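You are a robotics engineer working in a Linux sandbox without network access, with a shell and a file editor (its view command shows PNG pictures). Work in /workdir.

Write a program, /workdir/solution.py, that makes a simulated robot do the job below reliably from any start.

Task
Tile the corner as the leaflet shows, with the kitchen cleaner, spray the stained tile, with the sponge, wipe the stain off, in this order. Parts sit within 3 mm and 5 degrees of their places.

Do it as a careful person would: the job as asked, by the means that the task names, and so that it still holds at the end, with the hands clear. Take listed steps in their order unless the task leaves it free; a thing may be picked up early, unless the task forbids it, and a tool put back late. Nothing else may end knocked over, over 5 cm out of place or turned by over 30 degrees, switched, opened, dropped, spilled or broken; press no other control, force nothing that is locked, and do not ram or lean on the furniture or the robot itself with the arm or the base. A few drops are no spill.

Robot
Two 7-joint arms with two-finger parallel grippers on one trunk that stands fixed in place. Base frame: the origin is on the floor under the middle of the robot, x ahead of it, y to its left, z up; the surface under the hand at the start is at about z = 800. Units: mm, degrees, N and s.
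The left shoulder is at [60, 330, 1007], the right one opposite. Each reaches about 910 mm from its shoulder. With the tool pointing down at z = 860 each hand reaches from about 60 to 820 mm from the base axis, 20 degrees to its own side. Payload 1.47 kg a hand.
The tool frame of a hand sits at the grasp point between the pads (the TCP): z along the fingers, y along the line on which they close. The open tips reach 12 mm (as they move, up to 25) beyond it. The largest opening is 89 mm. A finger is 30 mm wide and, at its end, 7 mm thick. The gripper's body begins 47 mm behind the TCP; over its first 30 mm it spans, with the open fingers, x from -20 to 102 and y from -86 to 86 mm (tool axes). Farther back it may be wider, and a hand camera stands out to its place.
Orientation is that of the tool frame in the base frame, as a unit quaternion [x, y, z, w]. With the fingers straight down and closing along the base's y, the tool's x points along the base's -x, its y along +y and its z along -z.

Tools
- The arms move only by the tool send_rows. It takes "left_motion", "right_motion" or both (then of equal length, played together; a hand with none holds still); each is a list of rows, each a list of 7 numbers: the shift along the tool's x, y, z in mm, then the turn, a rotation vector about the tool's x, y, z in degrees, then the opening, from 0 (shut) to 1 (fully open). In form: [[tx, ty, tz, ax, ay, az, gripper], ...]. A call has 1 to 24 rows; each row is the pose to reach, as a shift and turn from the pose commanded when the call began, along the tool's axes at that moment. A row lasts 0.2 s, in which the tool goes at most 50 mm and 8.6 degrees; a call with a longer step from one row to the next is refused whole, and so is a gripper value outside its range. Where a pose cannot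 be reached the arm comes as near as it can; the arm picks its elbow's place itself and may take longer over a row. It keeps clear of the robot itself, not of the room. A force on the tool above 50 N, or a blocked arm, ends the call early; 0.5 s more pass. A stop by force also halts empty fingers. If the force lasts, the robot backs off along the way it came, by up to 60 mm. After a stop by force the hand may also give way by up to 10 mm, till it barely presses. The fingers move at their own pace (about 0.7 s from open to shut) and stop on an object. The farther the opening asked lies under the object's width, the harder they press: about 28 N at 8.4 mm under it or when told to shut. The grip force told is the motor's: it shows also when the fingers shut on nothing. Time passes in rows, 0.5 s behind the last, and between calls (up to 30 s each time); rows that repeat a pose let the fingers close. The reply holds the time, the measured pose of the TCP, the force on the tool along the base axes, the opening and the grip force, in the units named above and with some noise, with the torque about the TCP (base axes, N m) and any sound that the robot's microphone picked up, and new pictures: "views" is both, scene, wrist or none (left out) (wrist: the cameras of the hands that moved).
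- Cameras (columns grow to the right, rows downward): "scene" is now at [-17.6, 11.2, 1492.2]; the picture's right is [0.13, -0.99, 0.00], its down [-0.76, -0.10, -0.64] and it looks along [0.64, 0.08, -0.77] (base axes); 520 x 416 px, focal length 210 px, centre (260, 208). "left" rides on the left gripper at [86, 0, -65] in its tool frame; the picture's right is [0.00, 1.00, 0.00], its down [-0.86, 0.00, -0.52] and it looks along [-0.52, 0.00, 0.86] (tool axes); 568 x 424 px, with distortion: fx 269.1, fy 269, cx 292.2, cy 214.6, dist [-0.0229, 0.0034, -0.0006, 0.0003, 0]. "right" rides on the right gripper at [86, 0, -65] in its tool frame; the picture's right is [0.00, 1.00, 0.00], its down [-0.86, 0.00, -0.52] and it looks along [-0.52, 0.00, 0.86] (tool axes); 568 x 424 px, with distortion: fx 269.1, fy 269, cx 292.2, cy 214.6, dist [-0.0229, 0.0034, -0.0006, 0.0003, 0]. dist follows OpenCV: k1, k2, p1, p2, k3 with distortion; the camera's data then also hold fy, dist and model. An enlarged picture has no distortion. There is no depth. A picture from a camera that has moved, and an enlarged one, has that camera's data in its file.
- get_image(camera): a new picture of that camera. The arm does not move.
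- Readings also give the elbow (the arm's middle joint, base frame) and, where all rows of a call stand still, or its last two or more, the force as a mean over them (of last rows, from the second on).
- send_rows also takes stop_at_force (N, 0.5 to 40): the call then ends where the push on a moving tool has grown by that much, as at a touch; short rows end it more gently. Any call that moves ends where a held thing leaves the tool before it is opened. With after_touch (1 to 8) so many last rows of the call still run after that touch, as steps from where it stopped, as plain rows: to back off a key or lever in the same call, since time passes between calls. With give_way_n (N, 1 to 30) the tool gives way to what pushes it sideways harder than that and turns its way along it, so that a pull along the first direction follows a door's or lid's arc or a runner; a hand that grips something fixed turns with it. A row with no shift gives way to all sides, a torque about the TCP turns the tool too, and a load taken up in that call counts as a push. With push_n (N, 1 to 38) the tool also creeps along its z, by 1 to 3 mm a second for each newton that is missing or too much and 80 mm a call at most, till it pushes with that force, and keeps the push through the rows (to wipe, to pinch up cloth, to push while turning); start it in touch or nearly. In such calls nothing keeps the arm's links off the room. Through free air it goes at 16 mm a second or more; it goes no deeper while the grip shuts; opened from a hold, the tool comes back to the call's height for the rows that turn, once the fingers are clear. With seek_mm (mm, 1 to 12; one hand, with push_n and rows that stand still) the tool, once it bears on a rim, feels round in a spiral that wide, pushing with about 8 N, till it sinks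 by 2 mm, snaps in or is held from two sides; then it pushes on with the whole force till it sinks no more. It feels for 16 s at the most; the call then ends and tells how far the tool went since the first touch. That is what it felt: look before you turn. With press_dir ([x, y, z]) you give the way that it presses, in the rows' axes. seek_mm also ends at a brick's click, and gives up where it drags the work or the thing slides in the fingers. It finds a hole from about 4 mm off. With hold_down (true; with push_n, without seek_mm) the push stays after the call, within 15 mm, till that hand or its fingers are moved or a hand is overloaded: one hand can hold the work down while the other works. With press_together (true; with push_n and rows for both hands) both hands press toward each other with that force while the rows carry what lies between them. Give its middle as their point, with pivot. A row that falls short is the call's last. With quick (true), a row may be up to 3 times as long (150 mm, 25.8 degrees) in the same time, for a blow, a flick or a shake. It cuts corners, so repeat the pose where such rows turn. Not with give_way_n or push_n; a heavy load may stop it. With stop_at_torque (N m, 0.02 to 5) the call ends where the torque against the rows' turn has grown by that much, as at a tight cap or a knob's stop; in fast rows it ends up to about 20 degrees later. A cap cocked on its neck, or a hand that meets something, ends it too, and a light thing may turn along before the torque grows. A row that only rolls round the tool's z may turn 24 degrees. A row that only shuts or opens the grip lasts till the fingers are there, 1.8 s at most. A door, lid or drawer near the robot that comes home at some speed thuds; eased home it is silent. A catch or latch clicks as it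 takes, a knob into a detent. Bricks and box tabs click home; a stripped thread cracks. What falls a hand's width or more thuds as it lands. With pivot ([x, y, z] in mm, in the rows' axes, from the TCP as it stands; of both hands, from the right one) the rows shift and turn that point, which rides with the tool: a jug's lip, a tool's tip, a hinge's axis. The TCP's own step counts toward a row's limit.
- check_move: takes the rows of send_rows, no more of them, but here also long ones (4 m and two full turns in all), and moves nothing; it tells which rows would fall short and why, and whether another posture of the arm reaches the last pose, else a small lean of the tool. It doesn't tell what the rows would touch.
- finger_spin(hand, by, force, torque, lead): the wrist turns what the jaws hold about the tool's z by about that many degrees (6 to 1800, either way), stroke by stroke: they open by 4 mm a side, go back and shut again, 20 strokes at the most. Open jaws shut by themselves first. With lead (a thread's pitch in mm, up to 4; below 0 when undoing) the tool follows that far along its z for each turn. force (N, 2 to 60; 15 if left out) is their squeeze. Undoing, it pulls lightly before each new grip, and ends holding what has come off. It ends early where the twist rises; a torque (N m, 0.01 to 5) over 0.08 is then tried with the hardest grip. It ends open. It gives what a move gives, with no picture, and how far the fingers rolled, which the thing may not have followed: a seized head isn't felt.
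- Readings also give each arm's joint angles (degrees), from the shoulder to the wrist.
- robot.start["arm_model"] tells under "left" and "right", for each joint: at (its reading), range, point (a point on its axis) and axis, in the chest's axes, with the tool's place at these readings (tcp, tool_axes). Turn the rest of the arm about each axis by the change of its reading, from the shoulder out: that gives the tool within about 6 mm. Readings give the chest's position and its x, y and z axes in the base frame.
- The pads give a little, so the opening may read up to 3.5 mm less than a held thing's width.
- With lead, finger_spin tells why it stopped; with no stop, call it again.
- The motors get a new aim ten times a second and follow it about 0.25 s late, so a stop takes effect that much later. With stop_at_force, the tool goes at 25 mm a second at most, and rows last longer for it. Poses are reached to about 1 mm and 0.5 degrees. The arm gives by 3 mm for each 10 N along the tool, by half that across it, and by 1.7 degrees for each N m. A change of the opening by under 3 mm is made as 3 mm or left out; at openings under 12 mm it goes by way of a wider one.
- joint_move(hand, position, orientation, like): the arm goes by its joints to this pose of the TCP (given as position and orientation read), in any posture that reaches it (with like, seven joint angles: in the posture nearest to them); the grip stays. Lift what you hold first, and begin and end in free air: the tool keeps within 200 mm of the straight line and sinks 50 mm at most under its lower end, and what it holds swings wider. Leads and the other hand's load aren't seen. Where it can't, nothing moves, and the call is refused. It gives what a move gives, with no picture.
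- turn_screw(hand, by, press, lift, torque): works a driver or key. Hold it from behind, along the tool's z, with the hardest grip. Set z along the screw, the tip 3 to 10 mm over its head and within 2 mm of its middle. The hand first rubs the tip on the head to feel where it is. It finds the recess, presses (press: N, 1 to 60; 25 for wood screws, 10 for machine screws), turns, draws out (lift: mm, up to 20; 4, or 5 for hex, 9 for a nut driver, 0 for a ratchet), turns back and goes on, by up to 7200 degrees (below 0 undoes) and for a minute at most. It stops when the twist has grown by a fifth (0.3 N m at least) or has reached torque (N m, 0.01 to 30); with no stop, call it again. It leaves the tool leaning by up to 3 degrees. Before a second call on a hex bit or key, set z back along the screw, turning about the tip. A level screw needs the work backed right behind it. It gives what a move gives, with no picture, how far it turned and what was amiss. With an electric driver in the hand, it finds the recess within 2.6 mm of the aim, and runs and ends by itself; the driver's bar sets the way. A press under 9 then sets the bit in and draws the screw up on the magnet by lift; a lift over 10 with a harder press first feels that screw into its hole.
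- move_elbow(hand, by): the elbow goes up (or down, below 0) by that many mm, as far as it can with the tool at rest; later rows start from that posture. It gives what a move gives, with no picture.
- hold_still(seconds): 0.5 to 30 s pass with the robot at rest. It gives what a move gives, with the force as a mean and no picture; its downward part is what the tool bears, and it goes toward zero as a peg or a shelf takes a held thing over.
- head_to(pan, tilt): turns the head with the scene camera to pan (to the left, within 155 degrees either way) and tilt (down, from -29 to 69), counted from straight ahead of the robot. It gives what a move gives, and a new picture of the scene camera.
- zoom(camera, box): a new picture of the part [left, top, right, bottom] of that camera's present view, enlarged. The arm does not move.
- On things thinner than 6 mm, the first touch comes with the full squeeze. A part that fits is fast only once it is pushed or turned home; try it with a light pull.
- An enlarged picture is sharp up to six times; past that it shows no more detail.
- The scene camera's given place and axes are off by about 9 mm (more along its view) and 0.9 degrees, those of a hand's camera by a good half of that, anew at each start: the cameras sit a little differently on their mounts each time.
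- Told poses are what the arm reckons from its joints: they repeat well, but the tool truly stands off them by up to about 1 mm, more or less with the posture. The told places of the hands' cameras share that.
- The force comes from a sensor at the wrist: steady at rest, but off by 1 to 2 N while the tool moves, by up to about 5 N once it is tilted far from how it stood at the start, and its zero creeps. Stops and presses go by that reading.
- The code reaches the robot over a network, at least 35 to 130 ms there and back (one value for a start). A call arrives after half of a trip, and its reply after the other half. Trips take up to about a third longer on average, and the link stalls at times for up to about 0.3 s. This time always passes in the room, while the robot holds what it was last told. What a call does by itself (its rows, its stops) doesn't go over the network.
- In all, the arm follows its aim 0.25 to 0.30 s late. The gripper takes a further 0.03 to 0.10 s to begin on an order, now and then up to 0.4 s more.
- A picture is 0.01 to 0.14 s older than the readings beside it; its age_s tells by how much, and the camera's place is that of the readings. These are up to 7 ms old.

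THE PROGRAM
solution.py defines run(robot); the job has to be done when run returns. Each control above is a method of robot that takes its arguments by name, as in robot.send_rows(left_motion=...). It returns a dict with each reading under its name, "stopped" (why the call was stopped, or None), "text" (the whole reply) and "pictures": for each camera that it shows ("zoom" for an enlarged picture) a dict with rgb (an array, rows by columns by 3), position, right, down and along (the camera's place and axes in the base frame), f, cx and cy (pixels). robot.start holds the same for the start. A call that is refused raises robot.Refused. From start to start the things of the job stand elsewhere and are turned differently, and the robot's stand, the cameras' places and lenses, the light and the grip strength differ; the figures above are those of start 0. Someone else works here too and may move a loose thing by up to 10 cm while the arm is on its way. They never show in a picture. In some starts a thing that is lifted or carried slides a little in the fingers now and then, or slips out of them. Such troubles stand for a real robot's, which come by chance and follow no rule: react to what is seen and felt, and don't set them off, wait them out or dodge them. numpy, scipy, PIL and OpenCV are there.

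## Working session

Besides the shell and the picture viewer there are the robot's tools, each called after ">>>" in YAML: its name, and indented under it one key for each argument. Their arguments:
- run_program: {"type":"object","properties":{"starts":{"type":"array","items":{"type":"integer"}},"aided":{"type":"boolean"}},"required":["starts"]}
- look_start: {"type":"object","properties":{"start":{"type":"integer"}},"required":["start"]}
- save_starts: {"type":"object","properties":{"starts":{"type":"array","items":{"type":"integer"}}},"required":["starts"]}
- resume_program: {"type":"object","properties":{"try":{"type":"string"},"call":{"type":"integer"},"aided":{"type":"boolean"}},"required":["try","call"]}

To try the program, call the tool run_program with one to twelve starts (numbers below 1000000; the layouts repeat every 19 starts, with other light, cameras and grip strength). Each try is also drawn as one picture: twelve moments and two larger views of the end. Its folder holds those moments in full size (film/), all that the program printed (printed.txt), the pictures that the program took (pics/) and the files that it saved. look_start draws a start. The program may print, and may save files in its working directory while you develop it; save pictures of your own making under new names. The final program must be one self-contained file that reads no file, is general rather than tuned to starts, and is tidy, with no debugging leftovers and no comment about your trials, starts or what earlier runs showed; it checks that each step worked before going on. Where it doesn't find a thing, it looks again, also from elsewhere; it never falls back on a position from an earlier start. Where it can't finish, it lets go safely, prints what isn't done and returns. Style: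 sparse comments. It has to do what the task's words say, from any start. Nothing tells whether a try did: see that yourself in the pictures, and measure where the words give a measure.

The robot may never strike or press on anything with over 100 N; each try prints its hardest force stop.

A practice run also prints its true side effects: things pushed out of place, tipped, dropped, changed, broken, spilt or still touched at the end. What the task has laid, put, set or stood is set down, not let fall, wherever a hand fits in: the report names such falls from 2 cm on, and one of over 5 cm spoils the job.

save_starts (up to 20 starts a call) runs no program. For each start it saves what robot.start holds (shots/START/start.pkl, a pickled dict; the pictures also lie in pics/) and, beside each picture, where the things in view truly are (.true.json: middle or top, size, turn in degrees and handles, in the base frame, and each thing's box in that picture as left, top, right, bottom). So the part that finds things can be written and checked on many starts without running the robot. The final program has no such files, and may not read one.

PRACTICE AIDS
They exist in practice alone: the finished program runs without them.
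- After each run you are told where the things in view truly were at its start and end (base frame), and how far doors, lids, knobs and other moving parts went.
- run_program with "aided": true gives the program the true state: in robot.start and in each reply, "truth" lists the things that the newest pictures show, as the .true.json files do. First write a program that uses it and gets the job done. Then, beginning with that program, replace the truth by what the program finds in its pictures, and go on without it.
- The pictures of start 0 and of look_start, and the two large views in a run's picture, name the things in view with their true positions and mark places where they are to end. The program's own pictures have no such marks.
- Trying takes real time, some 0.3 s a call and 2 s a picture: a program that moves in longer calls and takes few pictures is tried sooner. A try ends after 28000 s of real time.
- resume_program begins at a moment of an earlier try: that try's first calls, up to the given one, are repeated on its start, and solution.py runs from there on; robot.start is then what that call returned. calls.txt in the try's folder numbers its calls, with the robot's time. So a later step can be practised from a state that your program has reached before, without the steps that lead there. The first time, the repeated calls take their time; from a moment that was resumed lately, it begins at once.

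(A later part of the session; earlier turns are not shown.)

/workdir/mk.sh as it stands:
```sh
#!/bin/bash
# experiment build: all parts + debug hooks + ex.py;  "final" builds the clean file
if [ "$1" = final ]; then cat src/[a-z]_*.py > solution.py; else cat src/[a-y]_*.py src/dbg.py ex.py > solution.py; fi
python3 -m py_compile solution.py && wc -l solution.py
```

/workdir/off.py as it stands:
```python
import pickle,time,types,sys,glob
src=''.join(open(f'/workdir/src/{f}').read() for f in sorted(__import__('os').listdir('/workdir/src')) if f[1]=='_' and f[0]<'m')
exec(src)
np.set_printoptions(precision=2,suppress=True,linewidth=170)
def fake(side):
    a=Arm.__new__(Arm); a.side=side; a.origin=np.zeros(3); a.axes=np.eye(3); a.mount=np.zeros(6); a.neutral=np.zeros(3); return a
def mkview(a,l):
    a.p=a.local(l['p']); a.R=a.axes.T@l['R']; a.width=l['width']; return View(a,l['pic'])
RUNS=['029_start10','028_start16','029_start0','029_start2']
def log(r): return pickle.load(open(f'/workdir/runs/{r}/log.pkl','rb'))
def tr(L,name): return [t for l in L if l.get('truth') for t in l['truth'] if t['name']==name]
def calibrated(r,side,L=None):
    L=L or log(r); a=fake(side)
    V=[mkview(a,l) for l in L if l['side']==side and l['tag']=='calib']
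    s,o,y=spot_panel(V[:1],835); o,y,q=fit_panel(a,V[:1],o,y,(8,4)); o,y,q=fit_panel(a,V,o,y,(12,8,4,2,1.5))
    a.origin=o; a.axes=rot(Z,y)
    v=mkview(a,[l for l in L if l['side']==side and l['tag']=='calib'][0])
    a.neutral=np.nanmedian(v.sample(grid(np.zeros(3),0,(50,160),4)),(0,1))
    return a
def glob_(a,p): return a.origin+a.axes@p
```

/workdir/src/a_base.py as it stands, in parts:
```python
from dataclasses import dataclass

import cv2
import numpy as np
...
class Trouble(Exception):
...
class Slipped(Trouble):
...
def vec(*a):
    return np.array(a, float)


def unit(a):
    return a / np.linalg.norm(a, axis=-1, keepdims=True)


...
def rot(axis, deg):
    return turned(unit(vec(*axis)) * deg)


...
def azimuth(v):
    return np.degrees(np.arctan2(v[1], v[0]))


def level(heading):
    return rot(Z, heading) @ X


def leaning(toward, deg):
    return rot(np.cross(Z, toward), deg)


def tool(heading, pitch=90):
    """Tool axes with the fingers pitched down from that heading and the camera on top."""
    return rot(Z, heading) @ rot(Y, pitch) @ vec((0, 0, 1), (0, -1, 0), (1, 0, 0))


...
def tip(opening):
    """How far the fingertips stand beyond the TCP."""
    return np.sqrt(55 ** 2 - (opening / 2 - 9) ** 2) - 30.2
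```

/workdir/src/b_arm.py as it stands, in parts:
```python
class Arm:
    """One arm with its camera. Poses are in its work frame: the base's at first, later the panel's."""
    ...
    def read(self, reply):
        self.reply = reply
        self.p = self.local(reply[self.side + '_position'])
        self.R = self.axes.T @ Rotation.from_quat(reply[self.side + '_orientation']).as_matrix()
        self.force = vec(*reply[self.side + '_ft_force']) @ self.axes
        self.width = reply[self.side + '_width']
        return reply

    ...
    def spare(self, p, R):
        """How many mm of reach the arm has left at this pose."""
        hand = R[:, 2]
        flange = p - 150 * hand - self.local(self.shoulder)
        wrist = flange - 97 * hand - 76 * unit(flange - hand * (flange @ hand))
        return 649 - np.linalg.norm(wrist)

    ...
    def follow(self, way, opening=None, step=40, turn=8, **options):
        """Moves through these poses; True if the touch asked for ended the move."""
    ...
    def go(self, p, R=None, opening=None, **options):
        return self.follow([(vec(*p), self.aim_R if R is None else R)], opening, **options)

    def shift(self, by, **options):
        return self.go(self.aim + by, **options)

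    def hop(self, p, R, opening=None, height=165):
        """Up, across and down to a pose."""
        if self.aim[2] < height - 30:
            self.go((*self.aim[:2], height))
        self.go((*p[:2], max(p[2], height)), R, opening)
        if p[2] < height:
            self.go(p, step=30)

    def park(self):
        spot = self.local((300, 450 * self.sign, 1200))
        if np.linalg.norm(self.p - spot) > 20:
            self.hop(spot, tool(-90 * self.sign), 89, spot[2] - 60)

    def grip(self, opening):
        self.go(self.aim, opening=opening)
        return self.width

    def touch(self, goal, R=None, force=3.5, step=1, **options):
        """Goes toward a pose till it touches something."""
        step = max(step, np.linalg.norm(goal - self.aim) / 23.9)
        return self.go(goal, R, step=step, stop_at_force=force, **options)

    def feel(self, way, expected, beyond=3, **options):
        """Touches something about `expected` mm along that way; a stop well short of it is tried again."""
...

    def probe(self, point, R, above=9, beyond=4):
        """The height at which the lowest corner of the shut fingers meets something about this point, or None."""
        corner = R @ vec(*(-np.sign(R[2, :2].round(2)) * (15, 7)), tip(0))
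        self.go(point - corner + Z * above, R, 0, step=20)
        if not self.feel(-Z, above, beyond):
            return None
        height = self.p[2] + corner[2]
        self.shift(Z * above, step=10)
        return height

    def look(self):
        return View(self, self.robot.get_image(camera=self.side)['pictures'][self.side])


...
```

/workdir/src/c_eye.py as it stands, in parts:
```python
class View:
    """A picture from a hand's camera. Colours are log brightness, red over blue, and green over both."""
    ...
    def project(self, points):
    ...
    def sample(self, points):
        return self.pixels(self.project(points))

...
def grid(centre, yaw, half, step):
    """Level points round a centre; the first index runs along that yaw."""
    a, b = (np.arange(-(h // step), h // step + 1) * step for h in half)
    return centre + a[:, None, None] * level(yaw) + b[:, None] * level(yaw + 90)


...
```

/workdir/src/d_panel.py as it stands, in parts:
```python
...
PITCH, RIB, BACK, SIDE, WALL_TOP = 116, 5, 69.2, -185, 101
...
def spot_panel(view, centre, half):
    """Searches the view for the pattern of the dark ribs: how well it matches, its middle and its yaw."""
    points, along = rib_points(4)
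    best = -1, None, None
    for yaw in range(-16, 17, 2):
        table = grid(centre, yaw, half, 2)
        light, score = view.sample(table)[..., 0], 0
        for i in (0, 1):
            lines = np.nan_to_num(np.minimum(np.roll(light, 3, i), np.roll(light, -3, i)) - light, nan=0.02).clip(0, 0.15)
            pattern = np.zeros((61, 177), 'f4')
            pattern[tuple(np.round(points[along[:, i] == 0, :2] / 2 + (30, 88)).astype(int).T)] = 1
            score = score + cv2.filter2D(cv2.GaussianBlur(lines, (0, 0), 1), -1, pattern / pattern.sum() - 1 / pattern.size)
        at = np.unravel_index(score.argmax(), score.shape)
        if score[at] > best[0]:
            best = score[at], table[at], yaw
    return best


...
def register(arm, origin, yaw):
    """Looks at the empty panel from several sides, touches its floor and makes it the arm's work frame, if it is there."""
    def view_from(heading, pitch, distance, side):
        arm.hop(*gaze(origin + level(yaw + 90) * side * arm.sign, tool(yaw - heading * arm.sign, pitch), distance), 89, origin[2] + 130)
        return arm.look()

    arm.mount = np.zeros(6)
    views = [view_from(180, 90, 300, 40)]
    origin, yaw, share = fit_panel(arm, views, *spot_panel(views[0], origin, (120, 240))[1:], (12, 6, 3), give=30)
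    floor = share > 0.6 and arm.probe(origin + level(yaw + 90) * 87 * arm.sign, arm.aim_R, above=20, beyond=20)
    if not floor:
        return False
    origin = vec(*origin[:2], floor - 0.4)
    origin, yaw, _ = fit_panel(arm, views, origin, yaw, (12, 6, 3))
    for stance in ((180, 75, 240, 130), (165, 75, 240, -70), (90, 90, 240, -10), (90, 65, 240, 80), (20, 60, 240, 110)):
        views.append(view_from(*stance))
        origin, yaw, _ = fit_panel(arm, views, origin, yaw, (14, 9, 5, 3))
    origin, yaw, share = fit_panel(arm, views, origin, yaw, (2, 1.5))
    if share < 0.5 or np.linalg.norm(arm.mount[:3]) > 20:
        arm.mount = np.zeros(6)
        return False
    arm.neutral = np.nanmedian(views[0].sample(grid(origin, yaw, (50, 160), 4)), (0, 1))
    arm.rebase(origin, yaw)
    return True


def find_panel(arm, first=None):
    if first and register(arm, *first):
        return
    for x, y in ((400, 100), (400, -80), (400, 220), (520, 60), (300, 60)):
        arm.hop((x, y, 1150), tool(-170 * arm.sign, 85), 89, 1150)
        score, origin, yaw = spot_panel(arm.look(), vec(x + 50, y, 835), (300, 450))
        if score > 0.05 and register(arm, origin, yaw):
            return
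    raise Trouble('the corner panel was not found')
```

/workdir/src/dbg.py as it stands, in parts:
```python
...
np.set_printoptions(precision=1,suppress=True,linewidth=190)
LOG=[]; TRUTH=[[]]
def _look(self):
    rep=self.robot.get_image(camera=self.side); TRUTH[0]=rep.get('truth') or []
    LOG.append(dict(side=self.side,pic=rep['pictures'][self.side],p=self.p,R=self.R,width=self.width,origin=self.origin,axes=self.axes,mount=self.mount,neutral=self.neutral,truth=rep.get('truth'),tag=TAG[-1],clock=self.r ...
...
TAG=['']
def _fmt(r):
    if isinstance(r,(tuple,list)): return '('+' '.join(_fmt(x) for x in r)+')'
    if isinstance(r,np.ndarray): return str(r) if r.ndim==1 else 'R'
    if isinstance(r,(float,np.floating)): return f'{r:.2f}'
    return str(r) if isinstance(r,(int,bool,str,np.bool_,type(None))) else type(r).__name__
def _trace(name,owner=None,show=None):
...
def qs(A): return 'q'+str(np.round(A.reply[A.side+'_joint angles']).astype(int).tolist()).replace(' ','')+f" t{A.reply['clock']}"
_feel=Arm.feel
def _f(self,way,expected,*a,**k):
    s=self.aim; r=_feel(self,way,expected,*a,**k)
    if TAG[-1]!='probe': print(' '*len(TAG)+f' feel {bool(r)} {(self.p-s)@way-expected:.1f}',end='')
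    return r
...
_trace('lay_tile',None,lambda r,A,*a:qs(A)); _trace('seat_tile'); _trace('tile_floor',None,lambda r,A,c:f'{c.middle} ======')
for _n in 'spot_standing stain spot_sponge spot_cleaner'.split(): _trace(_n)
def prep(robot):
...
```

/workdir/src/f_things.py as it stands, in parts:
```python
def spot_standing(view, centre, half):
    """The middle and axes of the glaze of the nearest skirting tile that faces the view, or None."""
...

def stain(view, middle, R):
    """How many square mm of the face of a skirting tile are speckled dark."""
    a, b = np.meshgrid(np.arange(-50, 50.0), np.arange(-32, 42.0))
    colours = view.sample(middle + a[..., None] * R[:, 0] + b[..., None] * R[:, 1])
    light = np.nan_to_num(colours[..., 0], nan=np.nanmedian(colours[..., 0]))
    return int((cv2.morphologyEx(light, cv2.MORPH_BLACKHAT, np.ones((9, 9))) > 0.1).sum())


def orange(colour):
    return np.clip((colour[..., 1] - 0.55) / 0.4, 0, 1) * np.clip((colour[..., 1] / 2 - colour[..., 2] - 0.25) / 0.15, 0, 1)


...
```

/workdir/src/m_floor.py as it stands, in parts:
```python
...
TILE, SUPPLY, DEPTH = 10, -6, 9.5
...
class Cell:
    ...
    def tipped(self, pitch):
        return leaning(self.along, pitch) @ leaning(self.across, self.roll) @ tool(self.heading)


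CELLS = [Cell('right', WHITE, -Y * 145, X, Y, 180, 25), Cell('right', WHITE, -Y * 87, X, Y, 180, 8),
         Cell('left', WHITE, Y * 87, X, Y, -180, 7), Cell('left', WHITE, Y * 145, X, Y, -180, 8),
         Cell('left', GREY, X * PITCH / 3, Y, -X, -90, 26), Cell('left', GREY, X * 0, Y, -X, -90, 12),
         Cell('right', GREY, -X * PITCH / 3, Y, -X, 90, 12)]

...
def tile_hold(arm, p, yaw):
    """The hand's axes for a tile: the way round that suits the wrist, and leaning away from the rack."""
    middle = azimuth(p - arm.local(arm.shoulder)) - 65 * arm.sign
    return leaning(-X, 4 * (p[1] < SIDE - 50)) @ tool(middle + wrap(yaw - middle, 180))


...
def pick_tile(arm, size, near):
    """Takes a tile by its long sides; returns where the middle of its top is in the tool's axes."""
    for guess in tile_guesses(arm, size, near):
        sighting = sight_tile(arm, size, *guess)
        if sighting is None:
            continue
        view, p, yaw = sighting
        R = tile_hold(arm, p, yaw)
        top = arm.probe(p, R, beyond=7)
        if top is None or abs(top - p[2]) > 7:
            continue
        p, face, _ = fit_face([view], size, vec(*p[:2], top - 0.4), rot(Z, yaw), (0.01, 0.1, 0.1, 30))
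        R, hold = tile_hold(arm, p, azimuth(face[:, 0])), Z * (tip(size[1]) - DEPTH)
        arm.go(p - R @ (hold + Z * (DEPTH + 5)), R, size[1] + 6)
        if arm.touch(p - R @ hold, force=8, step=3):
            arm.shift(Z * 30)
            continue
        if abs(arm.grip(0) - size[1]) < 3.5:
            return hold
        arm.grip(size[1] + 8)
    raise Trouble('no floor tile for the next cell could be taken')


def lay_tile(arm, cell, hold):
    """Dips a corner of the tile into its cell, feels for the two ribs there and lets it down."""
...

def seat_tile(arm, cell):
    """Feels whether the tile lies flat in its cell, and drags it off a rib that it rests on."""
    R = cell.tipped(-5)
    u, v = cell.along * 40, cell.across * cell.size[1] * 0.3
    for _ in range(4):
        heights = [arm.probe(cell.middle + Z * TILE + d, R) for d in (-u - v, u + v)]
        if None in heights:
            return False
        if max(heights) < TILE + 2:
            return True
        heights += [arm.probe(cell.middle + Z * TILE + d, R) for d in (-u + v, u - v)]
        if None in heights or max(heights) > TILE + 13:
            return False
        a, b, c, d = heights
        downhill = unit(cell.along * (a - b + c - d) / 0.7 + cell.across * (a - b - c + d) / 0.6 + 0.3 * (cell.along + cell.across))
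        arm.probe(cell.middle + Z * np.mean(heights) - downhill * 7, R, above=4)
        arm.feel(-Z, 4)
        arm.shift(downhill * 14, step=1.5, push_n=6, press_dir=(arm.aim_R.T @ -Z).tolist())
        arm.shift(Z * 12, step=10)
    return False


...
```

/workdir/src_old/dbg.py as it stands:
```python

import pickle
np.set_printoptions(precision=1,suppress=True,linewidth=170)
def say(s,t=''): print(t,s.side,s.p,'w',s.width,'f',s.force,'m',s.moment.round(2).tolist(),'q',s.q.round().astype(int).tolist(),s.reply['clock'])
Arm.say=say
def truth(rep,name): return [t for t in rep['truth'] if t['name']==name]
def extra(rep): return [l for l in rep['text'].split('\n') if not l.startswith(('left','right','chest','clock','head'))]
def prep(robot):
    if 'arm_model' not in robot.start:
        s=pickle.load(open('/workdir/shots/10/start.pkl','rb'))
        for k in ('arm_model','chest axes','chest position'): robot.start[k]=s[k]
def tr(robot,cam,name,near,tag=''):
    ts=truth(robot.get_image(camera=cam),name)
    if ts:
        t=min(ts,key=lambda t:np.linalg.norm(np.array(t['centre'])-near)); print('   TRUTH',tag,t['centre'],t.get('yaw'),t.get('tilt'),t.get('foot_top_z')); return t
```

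```bash
cd /workdir && python3 - <<'EOF'
s=open('src/d_panel.py').read()
s=s.replace('''    for yaw in range(-16, 17, 2):
        table = grid(centre, yaw, half, 2)
''','''    for yaw, height in product(range(-15, 16, 3), (-10, 0, 10)):
        table = grid(centre + Z * height, yaw, half, 2)
''')
s=s.replace('''    floor = share > 0.6 and arm.probe(origin + level(yaw + 90) * 87 * arm.sign, arm.aim_R, above=20, beyond=20)
    if not floor:
        return False
    origin = vec(*origin[:2], floor - 0.4)
''','''    for reach in (25, 4):
        floor = share > 0.6 and arm.probe(origin + level(yaw + 90) * 87 * arm.sign, arm.aim_R, reach, reach)
        if not floor:
            return False
        origin = vec(*origin[:2], floor)
''')
s=s.replace('''score > 0.05 and register(arm, origin, yaw)''','''score > 0.05 and register(arm, vec(*origin[:2], 835), yaw)''')
open('src/d_panel.py','w').write(s)
s=open('src/a_base.py').read()
s=s.replace('from dataclasses import dataclass\n','from dataclasses import dataclass\nfrom itertools import product\n')
open('src/a_base.py','w').write(s)
s=open('src/b_arm.py').read()
s=s.replace("height = self.p[2] + corner[2]\n","height = self.p[2] + corner[2] - 0.4\n")
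open('src/b_arm.py','w').write(s)

s=open('src/m_floor.py').read()
s=s.replace("vec(*p[:2], top - 0.4)","vec(*p[:2], top)")
s=s.replace('''        R, hold = tile_hold(arm, p, azimuth(face[:, 0])), Z * (tip(size[1]) - DEPTH)
        arm.go(p - R @ (hold + Z * (DEPTH + 5)), R, size[1] + 6)
        if arm.touch(p - R @ hold, force=8, step=3):
            arm.shift(Z * 30)
            continue
        if abs(arm.grip(0) - size[1]) < 3.5:
            return hold
        arm.grip(size[1] + 8)
''','''        R, hold = tile_hold(arm, p, azimuth(face[:, 0])), Z * (tip(size[1]) - DEPTH)
        arm.go(p - R @ (hold + Z * (DEPTH + 5)), R, size[1] + 6)
        if arm.touch(p - R @ hold, force=8, step=3):
            hold = Z * ((p - arm.p) @ R[:, 2])
        if hold[2] < tip(size[1]) - 4 and abs(arm.grip(0) - size[1]) < 3.5:
            return hold
        arm.grip(size[1] + 6)
        arm.shift(Z * 30)
''')
old=s[s.index('def seat_tile'):]
new='''def drag(arm, point, R, by):
    """Slides a tile by pressing on it with the shut fingers."""
    if arm.probe(point, R, stay=True) is not None:
        arm.shift(by, step=1.5, push_n=6, press_dir=(R.T @ -Z).tolist())
        arm.shift(Z * 12, step=10)


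def seat_tile(arm, cell):
    """Feels whether the tile lies flat in its cell, and drags it off a rib that it rests on."""
    R, u, v = cell.tipped(5.5), cell.along, cell.across
    for attempt in range(5):
        heights = [arm.probe(cell.middle + Z * TILE + d, R, 12, 6) for d in (0, -u * 42, v * cell.size[1] * 0.33)]
        if None in heights or max(heights) > TILE + 10:
            return False
        middle, end, side = heights
        if max(heights) < TILE + 2.2 and np.ptp(heights) < 0.9:
            return True
        downhill = u * (end - middle) / 0.37 + v * (middle - side) / 0.33
        downhill = unit(downhill + rot(Z, 90 * attempt) @ -(u + v))
        drag(arm, cell.middle + Z * middle - downhill * 6, R, downhill * 12)
    return False


def tile_floor(arm, cell):
    near = None
    for _ in range(5):
        try:
            lay_tile(arm, cell, pick_tile(arm, cell.size, near))
        except Slipped:
            near = arm.p
            continue
        seated = seat_tile(arm, cell)
        arm.go(arm.aim - arm.aim_R[:, 2] * 90, step=30)
        if seated:
            return
        near = cell.middle
    raise Trouble('a floor tile would not go into its cell')


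'''
s=s.replace(old,new)
open('src/m_floor.py','w').write(s)
s=open('src/b_arm.py').read()
s=s.replace("def probe(self, point, R, above=9, beyond=4):","def probe(self, point, R, above=9, beyond=4, stay=False):")
s=s.replace("        self.shift(Z * above, step=10)\n","        if not stay:\n            self.shift(Z * above, step=10)\n")
open('src/b_arm.py','w').write(s)
EOF
cat > src/n_skirting.py <<'EOF'
RACK, LENGTH, HEIGHT, THICK, SEATED_TOP = vec(-66, -302, 81), 113, 105, 9, 90.5
STAINED = 120


@dataclass
class Slot:
    """A slot at the foot of a wall. Its tile is fed, leaning `out`, into the end that lies toward `along`."""
    foot: np.ndarray
    out: np.ndarray
    along: np.ndarray
    filled: bool = False

    def upright(self, arm):
        """The steepest hand that reaches the slot."""
        hands = [tool(azimuth(self.out) - 90, pitch) for pitch in (90, 75, 60, 50)]
        return next((R for R in hands if arm.spare(self.foot + Z * 140, R) > 15), hands[-1])

    def neighbour(self, slots, way):
        return any(slot.filled and np.allclose(slot.foot, self.foot + way * PITCH) for slot in slots)


def sight_skirting(arm, near):
    """The middle of the top edge of the foremost tile in the rack, its yaw, and whether it is stained."""
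    for offset in ((0, 0, 0), (-40, 20, 20), (50, -20, 0), (0, 70, 30), (0, -70, 30)):
        p = near + offset
        for _ in range(3):
            arm.hop(p + vec(-50, 0, 64), tool(180), 89)
            view = arm.look()
            found = spot_standing(view, vec(*p[:2], RACK[2]), (110, 80))
            if found is None:
                break
            middle, R = found
            old, p = p, vec(*(middle - R[:, 2] * THICK / 2)[:2], RACK[2])
            if np.linalg.norm(p - old) < 15:
                return p, azimuth(-R[:, 2]), stain(view, middle, R) > STAINED
    raise Trouble('no skirting tile was found in the rack')


def pick_skirting(arm, top, R):
    """Takes a tile by its upper edge; returns where the middle of its lower edge is in the tool's axes, or None."""
    p = top - Z * (12 - 8 * abs(R[2, 0])) - R[:, 2] * tip(THICK)
    arm.hop(p + Z * 25, R, 25, height=p[2] + 50)
    if arm.touch(p, force=6, step=4) or abs(arm.grip(0) - THICK) > 3.5:
        arm.grip(25)
        arm.shift(Z * 40)
        return None
    return R.T @ (top - Z * HEIGHT - arm.p)


def stand_skirting(arm, slot, upright, hold, room):
    """Sets the tile's lower edge against the wall, dips one corner into the slot, levels it and lets it slide home."""
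    u, n = slot.along, slot.out
    spot = slot.foot + n * 38 + Z * (TILE - RIB + 14) - upright @ hold
    high = WALL_TOP + 18 - (upright @ hold)[2]
    arm.follow([(arm.aim + Z * 30, arm.aim_R)], step=12)
    arm.follow([(vec(*arm.aim[:2], high), arm.aim_R), (vec(*(spot + n * 30)[:2], high), upright), (spot, upright)], step=25, turn=6)
    if not arm.feel(-Z, 14, 4):
        raise Slipped('the skirting tile is not in the hand')
    hold = upright.T @ vec(*(upright @ hold)[:2], TILE + 0.4 - arm.p[2])
    arm.shift(Z * 12)

    def pose(along, out, up, roll):
        M = leaning(n, 6) @ leaning(u, roll)
        corner = slot.foot + u * (LENGTH / 2 + along) + n * out + Z * up
        return corner - M @ (u * LENGTH / 2 - n * THICK / 2 + upright @ hold), M @ upright

    roll = 3 if room else 1.4
    for nudge, press in ((0, 1.5), (-2, 2.5), (2, 2.5), (-4, 3.5), (4, 3.5)):
        arm.follow([pose(nudge + room, 12, 14, roll), pose(nudge + room, 4, 13, roll)], step=10, turn=3)
        arm.follow([pose(nudge + room, -press, 12, roll), pose(nudge - 2.5, -press, 6, roll)], step=2)
        arm.touch(*pose(nudge - 2.5, -press, -3, roll), force=5)
        if arm.p[2] < pose(0, 0, -1.5, roll)[0][2]:
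            arm.go(*pose(nudge + 2.5, -1, -3, roll), step=1)
            arm.go(*pose(nudge + 1.5, -0.5, -3, 0), step=1, turn=0.6, stop_at_force=6)
            arm.touch(*pose(nudge + 0.7, 0.3, -8, 0), force=5)
            if arm.p[2] < pose(0, 0, -4.5, 0)[0][2]:
                arm.grip(14)
                arm.shift(Z * 40, step=10)
                return
        arm.go(*pose(nudge, 0, 14, roll), step=3, turn=1)
    raise Trouble('a skirting tile would not go into its slot')


def seat_skirting(arm, slot, upright):
    """Nudges the tile against the wall and feels, on its upper edge, whether it is down."""
    n = slot.out
    R, edge = leaning(n, 25) @ upright, slot.foot + n * THICK + Z * (SEATED_TOP - RIB)
    front = edge - Z * 12 - R[:, 2] * tip(0) + n * 6.5
    for _ in range(3):
        arm.follow([(front + n * 30 + Z * 45, R), (front + n * 22, R)], 0, step=20)
        if not arm.feel(-n, 22, 5, force=3):
            return False
        arm.follow([(front + n * 8, R), (front + n * 8 + Z * 35, R)], step=10)
        height = arm.probe(edge + n * 6 - Z * 3, R, 18, 5)
        if height is not None and height < SEATED_TOP:
            return True
    return False


def tile_walls(arm):
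    middle, left, right = (Slot(vec(BACK, y, RIB), -X, u) for y, u in ((0, Y), (PITCH, Y), (-PITCH, -Y)))
    slots, near, failures = [middle, left, right, Slot(vec(0, SIDE, RIB), Y, -X)], RACK, 0
    while not all(slot.filled for slot in slots):
        top, yaw, stained = sight_skirting(arm, near)
        middle.along = -Y if left.filled else Y
        slot = next((slot for slot in slots[not stained:] if not slot.filled), middle)
        upright, near = slot.upright(arm), top
        try:
            hold = pick_skirting(arm, top, rot(Z, 180 + yaw - azimuth(slot.out)) @ upright)
            if hold is None:
                raise Slipped('a skirting tile could not be taken')
            stand_skirting(arm, slot, upright, hold, 0 if slot.neighbour(slots, slot.along) else 2)
        except Slipped:
            failures += 1
            if failures > 6:
                raise
            continue
        if not seat_skirting(arm, slot, upright):
            raise Trouble('a skirting tile does not sit in its slot')
        slot.filled, near = True, top + X * 48


EOF
python3 - <<'EOF'
s=open('/workdir/src/dbg.py').read()
s=s.replace("for _n in 'spot_standing stain spot_sponge spot_cleaner'.split(): _trace(_n)","""for _n in 'spot_standing stain spot_sponge spot_cleaner seat_skirting sight_skirting'.split(): _trace(_n)
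_trace('pick_skirting',None,lambda r,A,*a:f'{_fmt(r)} w {A.width} {qs(A)}'); _trace('stand_skirting',None,lambda r,A,s,*a:f'{s.foot} {qs(A)}')
_touch=Arm.touch
def _to(self,goal,*a,**k):
    r=_touch(self,goal,*a,**k)
    if TAG[-1] in ('stand_skirting','pick_tile','pick_skirting') and (r or TAG[-1]=='stand_skirting'): print(' '*len(TAG)+f' touch {bool(r)} {self.p-goal} F{self.force}')
    return r
Arm.touch=_to""")
s=s.replace("if TAG[-1]!='probe': print(' '*len(TAG)+f' feel {bool(r)} {(self.p-s)@way-expected:.1f}',end='')","if TAG[-1]!='probe': print(' '*len(TAG)+f' feel {bool(r)} {(self.p-s)@way-expected:.1f}',end='')")
s=s.replace("    s=self.aim; r=_feel(self,way,expected,*a,**k)","    s=self.aim; TAG.append('feel')\n    try: r=_feel(self,way,expected,*a,**k)\n    finally: TAG.pop()")
open('/workdir/src/dbg.py','w').write(s)
EOF
cat > ex.py <<'EOF'
def run(robot):
  try:
    R=Arm(robot,'right'); L=Arm(robot,'left'); A=dict(left=L,right=R)
    R.park(); print(qs(R)); find_panel(L); L.park(); find_panel(R,(L.origin,azimuth(L.axes[:,0])))
    for cell in CELLS:
        (L if cell.hand=='right' else R).park(); tile_floor(A[cell.hand],cell)
    tile_walls(R); R.park()
  finally:
    _pk.dump(LOG,open('log.pkl','wb'))
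EOF
./mk.sh
```

```text
948 solution.py
```

>>> run_program:
  starts: [32]
  aided: true

```text
start 32: the program ran to its end; ended at 813 s after 436 calls; force stops 0; side effects: none; picture: runs/033_start32/film.png
truly, at the start (base frame, mm): white floor tile middle [285.0, 235.0, 824.0], turned 0.0 degrees; white floor tile middle [258.0, 105.0, 824.0], turned -90.0 degrees; white floor tile middle [258.0, -189.0, 824.0], turned -90.0 degrees; white floor tile middle [258.0, -336.0, 824.0], turned -90.0 degrees; grey floor tile middle [432.0, 215.0, 824.0], turned 0.0 degrees; grey floor tile middle [432.0, 285.0, 824.0], turned 0.0 degrees; grey floor tile middle [258.0, -42.0, 824.0], turned -90.0 degrees; skirting tile middle [479.0, -336.0, 863.0], turned -90.0 degrees; stained tile middle [335.0, -336.0, 863.0], turned -90.0 degrees; skirting tile middle [383.0, -336.0, 863.0], turned -90.0 degrees; skirting tile middle [431.0, -336.0, 863.0], turned -90.0 degrees; kitchen cleaner middle [768.0, -386.0, 935.0], turned -79.0 degrees; sponge middle [623.0, -355.0, 816.0]; tiling leaflet middle [419.0, -675.0, 933.0], turned -110.0 degrees; corner panel middle [406.0, -40.0, 873.0], turned -90.0 degrees; nail brush middle [650.0, -490.0, 817.0], turned -20.0 degrees
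truly, at the end (base frame, mm): white floor tile middle [401.0, 53.0, 840.0], turned -180.0 degrees; white floor tile middle [400.0, 111.0, 840.0], turned 180.0 degrees; white floor tile middle [400.0, -121.0, 840.0], turned 0.0 degrees; white floor tile middle [400.0, -179.0, 840.0], turned 0.0 degrees; grey floor tile middle [438.0, -34.0, 840.0], turned -90.0 degrees; grey floor tile middle [400.0, -35.0, 840.0], turned -90.0 degrees; grey floor tile middle [361.0, -34.0, 840.0], turned -90.0 degrees; skirting tile middle [400.0, -215.0, 873.0], turned 180.0 degrees; stained tile middle [465.0, -35.0, 873.0], turned -90.0 degrees; skirting tile middle [465.0, 82.0, 873.0], turned -90.0 degrees; skirting tile middle [465.0, -150.0, 873.0], turned -90.0 degrees; kitchen cleaner middle [768.0, -386.0, 935.0], turned -79.0 degrees; sponge middle [623.0, -355.0, 816.0]; tiling leaflet middle [419.0, -675.0, 933.0], turned -110.0 degrees
truly, parts that move: blue nozzle turns from 0 (shut) to 90 (open) degrees: 0 at the start, 0 to 0 on the way, 0 at the end; blue trigger turns from 0 (shut) to 30 (open) degrees: -0 at the start, -0 to -0 on the way, -0 at the end; kitchen cleaner trigger turns from 0 (shut) to 20 (open) degrees: -0 at the start, -0 to -0 on the way, -0 at the end; left double base unit door turns from 0 (shut) to 108 (open) degrees: 0 at the start, 0 to 0 on the way, 0 at the end; top drawer slides from 0 (shut) to 475 (open) mm: 0 at the start, 0 to 0 on the way, 0 at the end; second drawer slides from 0 (shut) to 475 (open) mm: 0 at the start, 0 to 0 on the way, 0 at the end
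0. -42.  10.]
   probe 8.94 for [-11.8   0.   10. ]
  seat_tile True
 tile_floor [0. 0. 0.] ======
   loose_tiles (([-143.8   -4.8  -15.4] 89.99))
   loose_tiles (([-142.2   -8.9   -8.2] 89.91))
   probe -6.30 for [-142.2   -8.9   -8.2]
  pick_tile [-142.9   -6.9    7.9] w 35.6 q[21,-13,36,151,12,40,-43] t532.8
    feel True 0.3    feel True -0.3    feel True 1.3  lay_tile q[16,-8,35,138,-12,46,-31] t547.0
   probe 11.04 for [-38.7   0.   10. ]
   probe 10.64 for [-38.7 -42.   10. ]
   probe 8.74 for [-50.4   0.   10. ]
   probe 8.94 for [-33.   2.  11.]
   probe 9.04 for [-38.7   0.   10. ]
   probe 8.84 for [-38.7 -42.   10. ]
   probe 8.74 for [-50.4   0.   10. ]
  seat_tile True
 tile_floor [-38.7  -0.   -0. ] ======
  spot_standing ([ -68.8 -301.3   26. ] R)
  stain 610
 sight_skirting ([ -64.3 -301.3   81. ] 0.09 True)
 pick_skirting [ -0.2   0.5 117.5] w 9.2 q[11,-38,-11,156,-8,62,-84] t605.1
   feel True -0.3   touch False [-0.5  0.3  0.3] F[-0.5 -0.1 -3.4]
   touch True [-0.3  0.1  3.1] F[-0.3  0.1 -2.9]
 stand_skirting [69.2  0.   5. ] q[23,0,16,114,-4,61,-50] t630.7
   feel True -1.4  probe 87.29 for [54.2  0.  87.5]
 seat_skirting True
  spot_standing ([ -21.  -301.4   26.2] R)
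  stain 229
 sight_skirting ([ -16.5 -301.4   81. ] -0.07 True)
 pick_skirting [  0.5   0.8 118.2] w 8.8 q[14,-27,-14,148,-8,58,-84] t658.7
   feel True -0.1   touch False [-0.5 -0.1 -0.2] F[-0.6  0.1 -3.3]
   touch True [ 0.6 -0.   3.1] F[-0.1 -0.4 -3.3]
 stand_skirting [ 69.2 116.    5. ] q[32,16,18,95,-10,67,-37] t686.9
   feel True 0.5  probe 87.39 for [ 54.2 116.   87.5]
 seat_skirting True
  spot_standing ([  27.5 -301.6   25.8] R)
  stain 354
 sight_skirting ([  32.  -301.6   81. ] -0.10 True)
 pick_skirting [  0.1   1.1 118. ] w 9.2 q[14,-17,-14,140,-5,56,-87] t715.0
   feel True 0.2   touch False [-0.5  0.   0.3] F[-0.4 -0.2 -3.9]
   touch True [ 0.3 -0.1  3.2] F[ 0.3  0.4 -3.6]
 stand_skirting [  69.2 -116.     5. ] q[22,-13,4,128,-2,59,-64] t739.7
   feel True -1.2  probe 87.39 for [  54.2 -116.    87.5]
 seat_skirting True
  spot_standing ([  75.3 -301.5   26.1] R)
  stain 224
 sight_skirting ([  79.8 -301.5   81. ] -0.14 True)
 pick_skirting [  0.1   1.  118. ] w 8.8 q[23,-8,-23,131,-4,56,-88] t767.2
   feel True -0.1   touch False [-0.7  0.2  0. ] F[-0.2  0.3 -4. ]
   touch True [-0.9 -0.4  3. ] F[-0.3 -0.5 -3.8]
 stand_skirting [   0. -185.    5.] q[19,-20,5,133,-4,69,25] t793.0
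   feel True -1.0  probe 87.29 for [   0.  -170.    87.5]
 seat_skirting True
```

```bash
cd /workdir && head -75 runs/033_start32/printed.txt | cut -c1-170; cat > t.py <<'EOF'
exec(open('off.py').read())
def view_of(e):
    a=fake(e['side']); a.origin=e['origin']; a.axes=e['axes']; a.mount=e['mount']; a.neutral=e['neutral']; a.p=e['p']; a.R=e['R']; a.width=e['width']; return View(a,e['pic'])
ims=[]
for e in log(sys.argv[1]):
    if e['tag']=='sight_skirting':
        v=view_of(e); f=spot_standing(v,vec(e['p'][0]+50,-302,81),(110,80))
        if f is None: continue
        m,R=f
        a,b=np.meshgrid(np.arange(-60,60.0,.5),np.arange(55,-55,-.5))
        uv=v.project(m+a[...,None]*R[:,0]+b[...,None]*R[:,1]).astype('f4')
        ims.append(cv2.remap(e['pic']['rgb'],uv,None,cv2.INTER_LINEAR))
cv2.imwrite('v/a.png',np.clip(np.hstack(ims)[...,::-1]*1.6,0,255))
EOF
cat >> off.py <<'EOF'
def view_of(e):
    a=fake(e['side']); a.sign=1 if e['side']=='left' else -1; a.origin=e['origin']; a.axes=e['axes']; a.mount=e['mount']; a.neutral=e['neutral']; a.p=e['p']; a.R=e['R']; a.width=e['width']; return View(a,e['pic'])
EOF
python3 t.py 033_start32
```

```text
q[-16,-34,-6,108,-4,106,-112] t9.1
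 spot_panel (0.18 [406. -36. 845.] 0)
  spot_panel (0.18 [402. -34. 845.] 0)
  probe 835.04 for [398.3  52.6 846.5]
  probe 835.04 for [398.3  52.6 835. ]
 register True left [399.6 -34.1 835.1] -0.08 [-2.6  0.1 10.6 -0.3  0.8  0.3] q[15,-39,29,158,14,30,12] t37.5
  spot_panel (0.18 [399.6 -30.1 835.1] 0)
  probe 835.14 for [ 398.2 -121.7  837.8]
  probe 835.14 for [ 398.2 -121.7  835.1]
 register True right [400.3 -34.7 835.1] -0.03 [-0.8 -1.2  3.8  0.4 -0.5 -0.3] q[4,-52,30,163,32,37,-11] t70.1
   loose_tiles (([-142.  -301.    -4.6] 89.85) ([-142.4 -155.1   -7.1] 89.88))
   loose_tiles (([-142.6 -301.8   -5.9] 89.93))
   probe -6.73 for [-142.6 -301.8   -5.9]
  pick_tile [-143.4 -302.7    5.5] w 55.2 q[16,-64,-29,181,-30,59,-72] t88.1
    feel True -1.3    feel True 0.8    feel True 2.2  lay_tile q[57,4,-21,124,-16,72,-138] t107.6
   probe 8.47 for [   0. -145.   10.]
   probe 8.37 for [ -42. -145.   10.]
   probe 8.47 for [   0.  -126.8   10. ]
  seat_tile True
 tile_floor [  -0. -145.   -0.] ======
   loose_tiles (([-141.8 -155.3   -5.9] 90.12))
   loose_tiles (([-142.  -154.6   -6.1] 89.97))
   probe -6.10 for [-142.  -154.6   -6.1]
  pick_tile [-141.9 -155.1    6. ] w 55.2 q[28,-36,8,171,7,46,-59] t146.8
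    feel True -0.2    feel True -0.3    feel True 2.3  lay_tile q[41,0,-7,128,-4,61,-144] t163.3
   probe 9.23 for [  0. -87.  10.]
   probe 9.13 for [-42. -87.  10.]
   probe 9.23 for [  0.  -68.8  10. ]
  seat_tile True
 tile_floor [ -0. -87.  -0.] ======
   loose_tiles (([-115.   267.6   -3.3] -0.12) ([-142.   139.1   -4.7] 90.01))
   loose_tiles (([-115.5  268.5   -6. ] 0.04))
   probe -6.31 for [-115.5  268.5   -6. ]
  pick_tile [-116.2  268.9    5.3] w 54.8 q[7,-38,19,171,16,46,11] t205.4
    feel False 0.0    feel True 1.2    feel True 0.5  lay_tile q[35,0,0,130,12,50,-153] t224.4
   probe 9.39 for [ 0. 87. 10.]
   probe 9.29 for [-42.  87.  10.]
   probe 9.29 for [  0.  105.2  10. ]
  seat_tile True
 tile_floor [ 0. 87.  0.] ======
   loose_tiles (([-141.9  139.7   -4.8] 90.01))
   loose_tiles (([-142.3  138.7   -6.5] 89.95))
   probe -6.41 for [-142.3  138.7   -6.5]
  pick_tile [-142.3  138.5    6.3] w 54.8 q[16,-26,36,160,22,43,-58] t263.0
    feel True 0.1    feel True -0.2    feel True 2.0  lay_tile q[21,-6,6,137,14,51,-162] t279.6
   probe 9.22 for [  0. 145.  10.]
   probe 9.32 for [-42. 145.  10.]
   probe 9.22 for [  0.  163.2  10. ]
  seat_tile True
 tile_floor [  0. 145.   0.] ======
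   loose_tiles (([ 32.  249.7  -8.6] -0.04) ([-143.7  -10.   -13.9] 90.13) ([ 31.3 318.3  -4.9] -0.04))
   loose_tiles (([ 30.7 318.7  -7.9] 0.03) ([ 30.2 248.   -8.7] -0.07))
   probe -6.21 for [ 30.7 318.7  -7.9]
    touch True [-0.8  0.1 10.7] F[-0.5  0.2 -0.5]
   loose_tiles (([ 30.9 248.8  -8.5] -0.09) ([ 30.8 319.7  -9.1] 0.09))
   probe -6.31 for [ 30.9 248.8  -8.5]
  pick_tile [ 31.1 249.6   8.2] w 35.6 q[-29,-6,46,144,7,40,11] t336.7
    feel True -0.5    feel True 2.6    feel True 2.1  lay_tile q[-2,2,49,136,-40,26,-8] t355.1
   probe 10.43 for [38.7  0.  10. ]
   probe 10.43 for [ 38.7 -42.   10. ]
   probe 11.93 for [26.9  0.  10. ]
   probe 11.43 for [32.8  1.1 10.4]
   probe 10.53 for [38.7  0.  10. ]
   probe 10.33 for [ 38.7 -42.   10. ]
   probe 8.33 for [26.9  0.  10. ]
   probe 8.53 for [44.6 -0.5 10.5]
   probe 8.43 for [38.7  0.  10. ]
   probe 8.43 for [ 38.7 -42.   10. ]
   probe 8.43 for [26.9  0.  10. ]
  seat_tile True
 tile_floor [38.7  0.   0. ] ======
   loose_tiles (([-145.3  -13.   -19.8] 89.97) ([ 31.9 321.7 -13.1] -0.26))
   loose_tiles (([ 30.4 318.6  -8.2] -0.05))
   probe -6.01 for [ 30.4 318.6  -8.2]
  pick_tile [ 30.9 318.4   8.2] w 35.6 q[-9,-7,17,147,3,40,5] t446.5[ WARN:0@0.802] global loadsave.cpp:1063 imwrite_ Unsupported depth image for selected encoder is fallbacked to CV_8U.
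```

View /workdir/v/a.png

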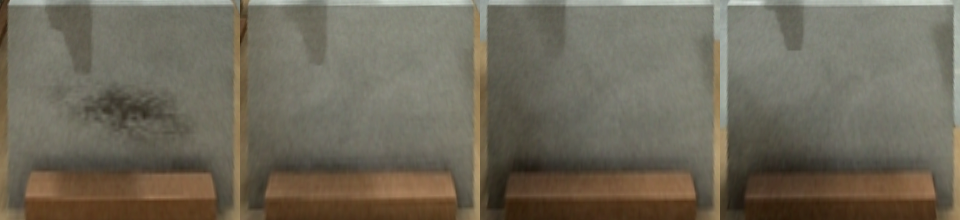

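```bash
cd /workdir && sed -n 76,84p runs/033_start32/printed.txt | cut -c1-170; cat ex_floor2.py
```

```text
    feel True -0.2    feel True 0.6    feel True 2.1  lay_tile q[19,1,30,132,-11,35,-33] t463.9
   probe 10.84 for [ 0.  0. 10.]
   probe 10.74 for [  0. -42.  10.]
   probe 8.84 for [-11.8   0.   10. ]
   probe 9.14 for [ 5.8  1.5 10.8]
   probe 9.04 for [ 0.  0. 10.]
   probe 8.84 for [  0. -42.  10.]
   probe 8.94 for [-11.8   0.   10. ]
  seat_tile True
def feel(A,d,reach,force=3,step=.6):
    return A.touch(d*reach,force,step)
def pick(A,c,h,w,e,off=0):
    Q=tool(h); top=vec(c[0]+off,c[1],829.6)
    A.go([*A.p[:2],1000]); A.go([*top[:2],1000],Q,w+6); A.go(top+Z*(tip(w)+5),step=30); A.go(top+Z*(tip(w)-e),step=5)
    A.grip(0); return vec(0,0,A.p[2]-824.6)
def lay(A,hold,c,u,v,w,h,phi,name,psi=5.5,zb=1.5):
    Q0=tool(h); arm=hold+Q0.T@(u*56.5+v*w/2-Z*5)
    def pose(K,phi,psi):
        Q=rot(np.cross(Z,u),psi)@rot(np.cross(Z,v),phi)@Q0
        return K-Q@arm,Q
    def rel(): d=A.p+A.R@arm-c; return np.round([d@u-57,d@v-w/2-.5,d[2]],1).tolist()
    K=c+u*(57-2.5)+v*(w/2+.5-1.8-(5-zb)*np.tan(np.radians(phi)))+Z*zb
    p,Q=pose(K,phi,psi); back=v*60*(phi>15); s=A.aim; via=p+back
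    if s[0]<c[0]-100: mid=vec(s[0],via[1],915)
    else: mid=vec(min(via[0],c[0]-10),s[1],915)
    A.follow([(s+Z*25,A.aim_R),([*s[:2],915],A.aim_R),(mid,Q0),(vec(*via[:2],915),Q0),(p+Z*22+back*.3,Q),(p+Z*12,Q)],step=35)
    t=truth(A.robot.get_image(camera=A.side),name); t=min(t,key=lambda t:np.linalg.norm(vec(*t['centre'])-A.p)); h2=A.R.T@(vec(*t['centre'])-A.p)
    if h2[2]-hold[2]>1.5: print('   slid',h2-hold); arm=arm+vec(0,0,h2[2]-hold[2]); p,Q=pose(K,phi,psi)
    A.go(p+Z*5,step=4)
    t=A.go(p-Z*1,step=1,stop_at_force=2.5); out=[('in',t,rel())]
    t=feel(A,u,5,2.5); out.append(('u',t,rel()))
    t=feel(A,v,5,3); out.append(('v',t,rel()))
    print('  ',*out)
    A.grip(w+4); A.shift(-A.R[:,2]*30,step=10); A.go(A.aim+Z*50+back*.5,Q0)
def run(robot):
    R=Arm(robot,'right'); L=Arm(robot,'left')
    park={R:(vec(300,-430,1200),tool(90)),L:(vec(300,480,1200),tool(-90))}
    L.go(*park[L])
    P=vec(*truth(robot.start,'corner panel')[0]['centre']); O=vec(P[0]-5.8,P[1]+5.7,835)
    jobs=[(R,(-148,-296),90,55,(0,-145),X,Y,180,25,-1.5),(R,(-148,-149),90,55,(0,-87),X,Y,180,7,0),
          (L,(-148,145),-90,55,(0,87),X,Y,-180,6,0),(L,(-121,275),-180,55,(0,145),X,Y,-180,7,0),
          (L,(26,255),-180,35.7,(38.67,0),Y,-X,-90,26,0),(L,(26,325),-180,35.7,(0,0),Y,-X,-90,10,0),(R,(-148,-2),90,35.7,(-38.67,0),Y,-X,90,10,0)]
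    last=R
    for A,s,hp,w,cell,u,v,h,phi,off in jobs:
        if A is not last: last.go([*last.p[:2],1100]); last.go(*park[last]); last=A
        c=O+vec(*cell,0); name='white floor tile' if w>50 else 'grey floor tile'; src=P+vec(*s,0)
        for i in range(3):
            try:
                hold=pick(A,src,hp,w,9.5,off); lay(A,hold,c,u,v,w,h,phi,name); break
            except Slipped:
                A.say('SLIP'); t=tr(robot,A.side,name,A.p)
                if not t or np.linalg.norm(vec(*t['centre'])-src)>52 or t['centre'][2]!=824: break
                src=vec(*t['centre'])
        print(cell,end=''); tr(robot,A.side,name,c)
```

```bash
cd /workdir && python3 - <<'EOF'
s=open('src/m_floor.py').read()
s=s.replace("Y, -X, -90, 12),","Y, -X, -90, 10),").replace("Y, -X, 90, 12)]","Y, -X, 90, 10)]")
s=s.replace("cell.middle + Z * middle - downhill * 6, R, downhill * 12)","cell.middle + Z * middle - downhill * 6, R, downhill * 7)").replace("push_n=6, press_dir=(R.T @ -Z)","push_n=5, press_dir=(R.T @ -Z)")
s=s.replace('''        arm.go(p - R @ (hold + Z * (DEPTH + 5)), R, size[1] + 6)
        if arm.touch(p - R @ hold, force=8, step=3):
''','''        arm.go(p - R @ (hold + Z * (DEPTH + 5)), R)
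        arm.grip(size[1] + 7)
        if arm.feel(R[:, 2], DEPTH + 5, 0, force=7, step=3):
''')
open('src/m_floor.py','w').write(s)
s=open('src/f_things.py').read()
old=s[s.index('def stain'):s.index('def orange')]
new='''def stain(view, middle, R):
    """How many square mm of the middle of a skirting tile's face are speckled dark."""
    a, b = np.meshgrid(np.arange(-48, 48.0), np.arange(-26, 26.0))
    light = view.sample(middle + a[..., None] * R[:, 0] + b[..., None] * R[:, 1])[..., 0]
    light = np.nan_to_num(light, nan=np.nanmedian(light))
    return int((cv2.morphologyEx(light, cv2.MORPH_BLACKHAT, np.ones((11, 1)))[5:-5] > 0.1).sum())


'''
s=s.replace(old,new); open('src/f_things.py','w').write(s)
s=open('src/dbg.py').read()
s=s.replace("LOG=[]; TRUTH=[[]]","LOG=[]; TRUTH=[[]]\n_out=open('dbg.txt','w'); _print=print\ndef print(*a,**k): _print(*a,**k,file=_out,flush=True)")
open('src/dbg.py','w').write(s)
EOF
cat > t.py <<'EOF'
exec(open('off.py').read())
for e in log('033_start32'):
    if e['tag']=='sight_skirting':
        v=view_of(e); f=spot_standing(v,vec(e['p'][0]+50,-302,81),(110,80)); print(stain(v,*f))
for r in RUNS:
    L=log(r); print(r,set(l['tag'] for l in L))
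EOF
python3 t.py
```

```text
245
0
0
0
029_start10 {'calib', 'survey', 'skirt', 'far', 'floor', 'sponge', 'tile', 'rack', 'bottle'}
028_start16 {'calib', 'survey', 'skirt', 'hand', 'far', 'floor', 'sponge', 'tile', 'rack', 'bottle'}
029_start0 {'calib', 'survey', 'skirt', 'far', 'floor', 'sponge', 'tile', 'rack', 'bottle'}
029_start2 {'calib', 'survey', 'skirt', 'hand', 'far', 'floor', 'sponge', 'tile', 'rack', 'bottle'}
```

```bash
cd /workdir && sed -i 's/^STAINED = 120/STAINED = 50/' src/n_skirting.py && ./mk.sh
```

```text
951 solution.py
```

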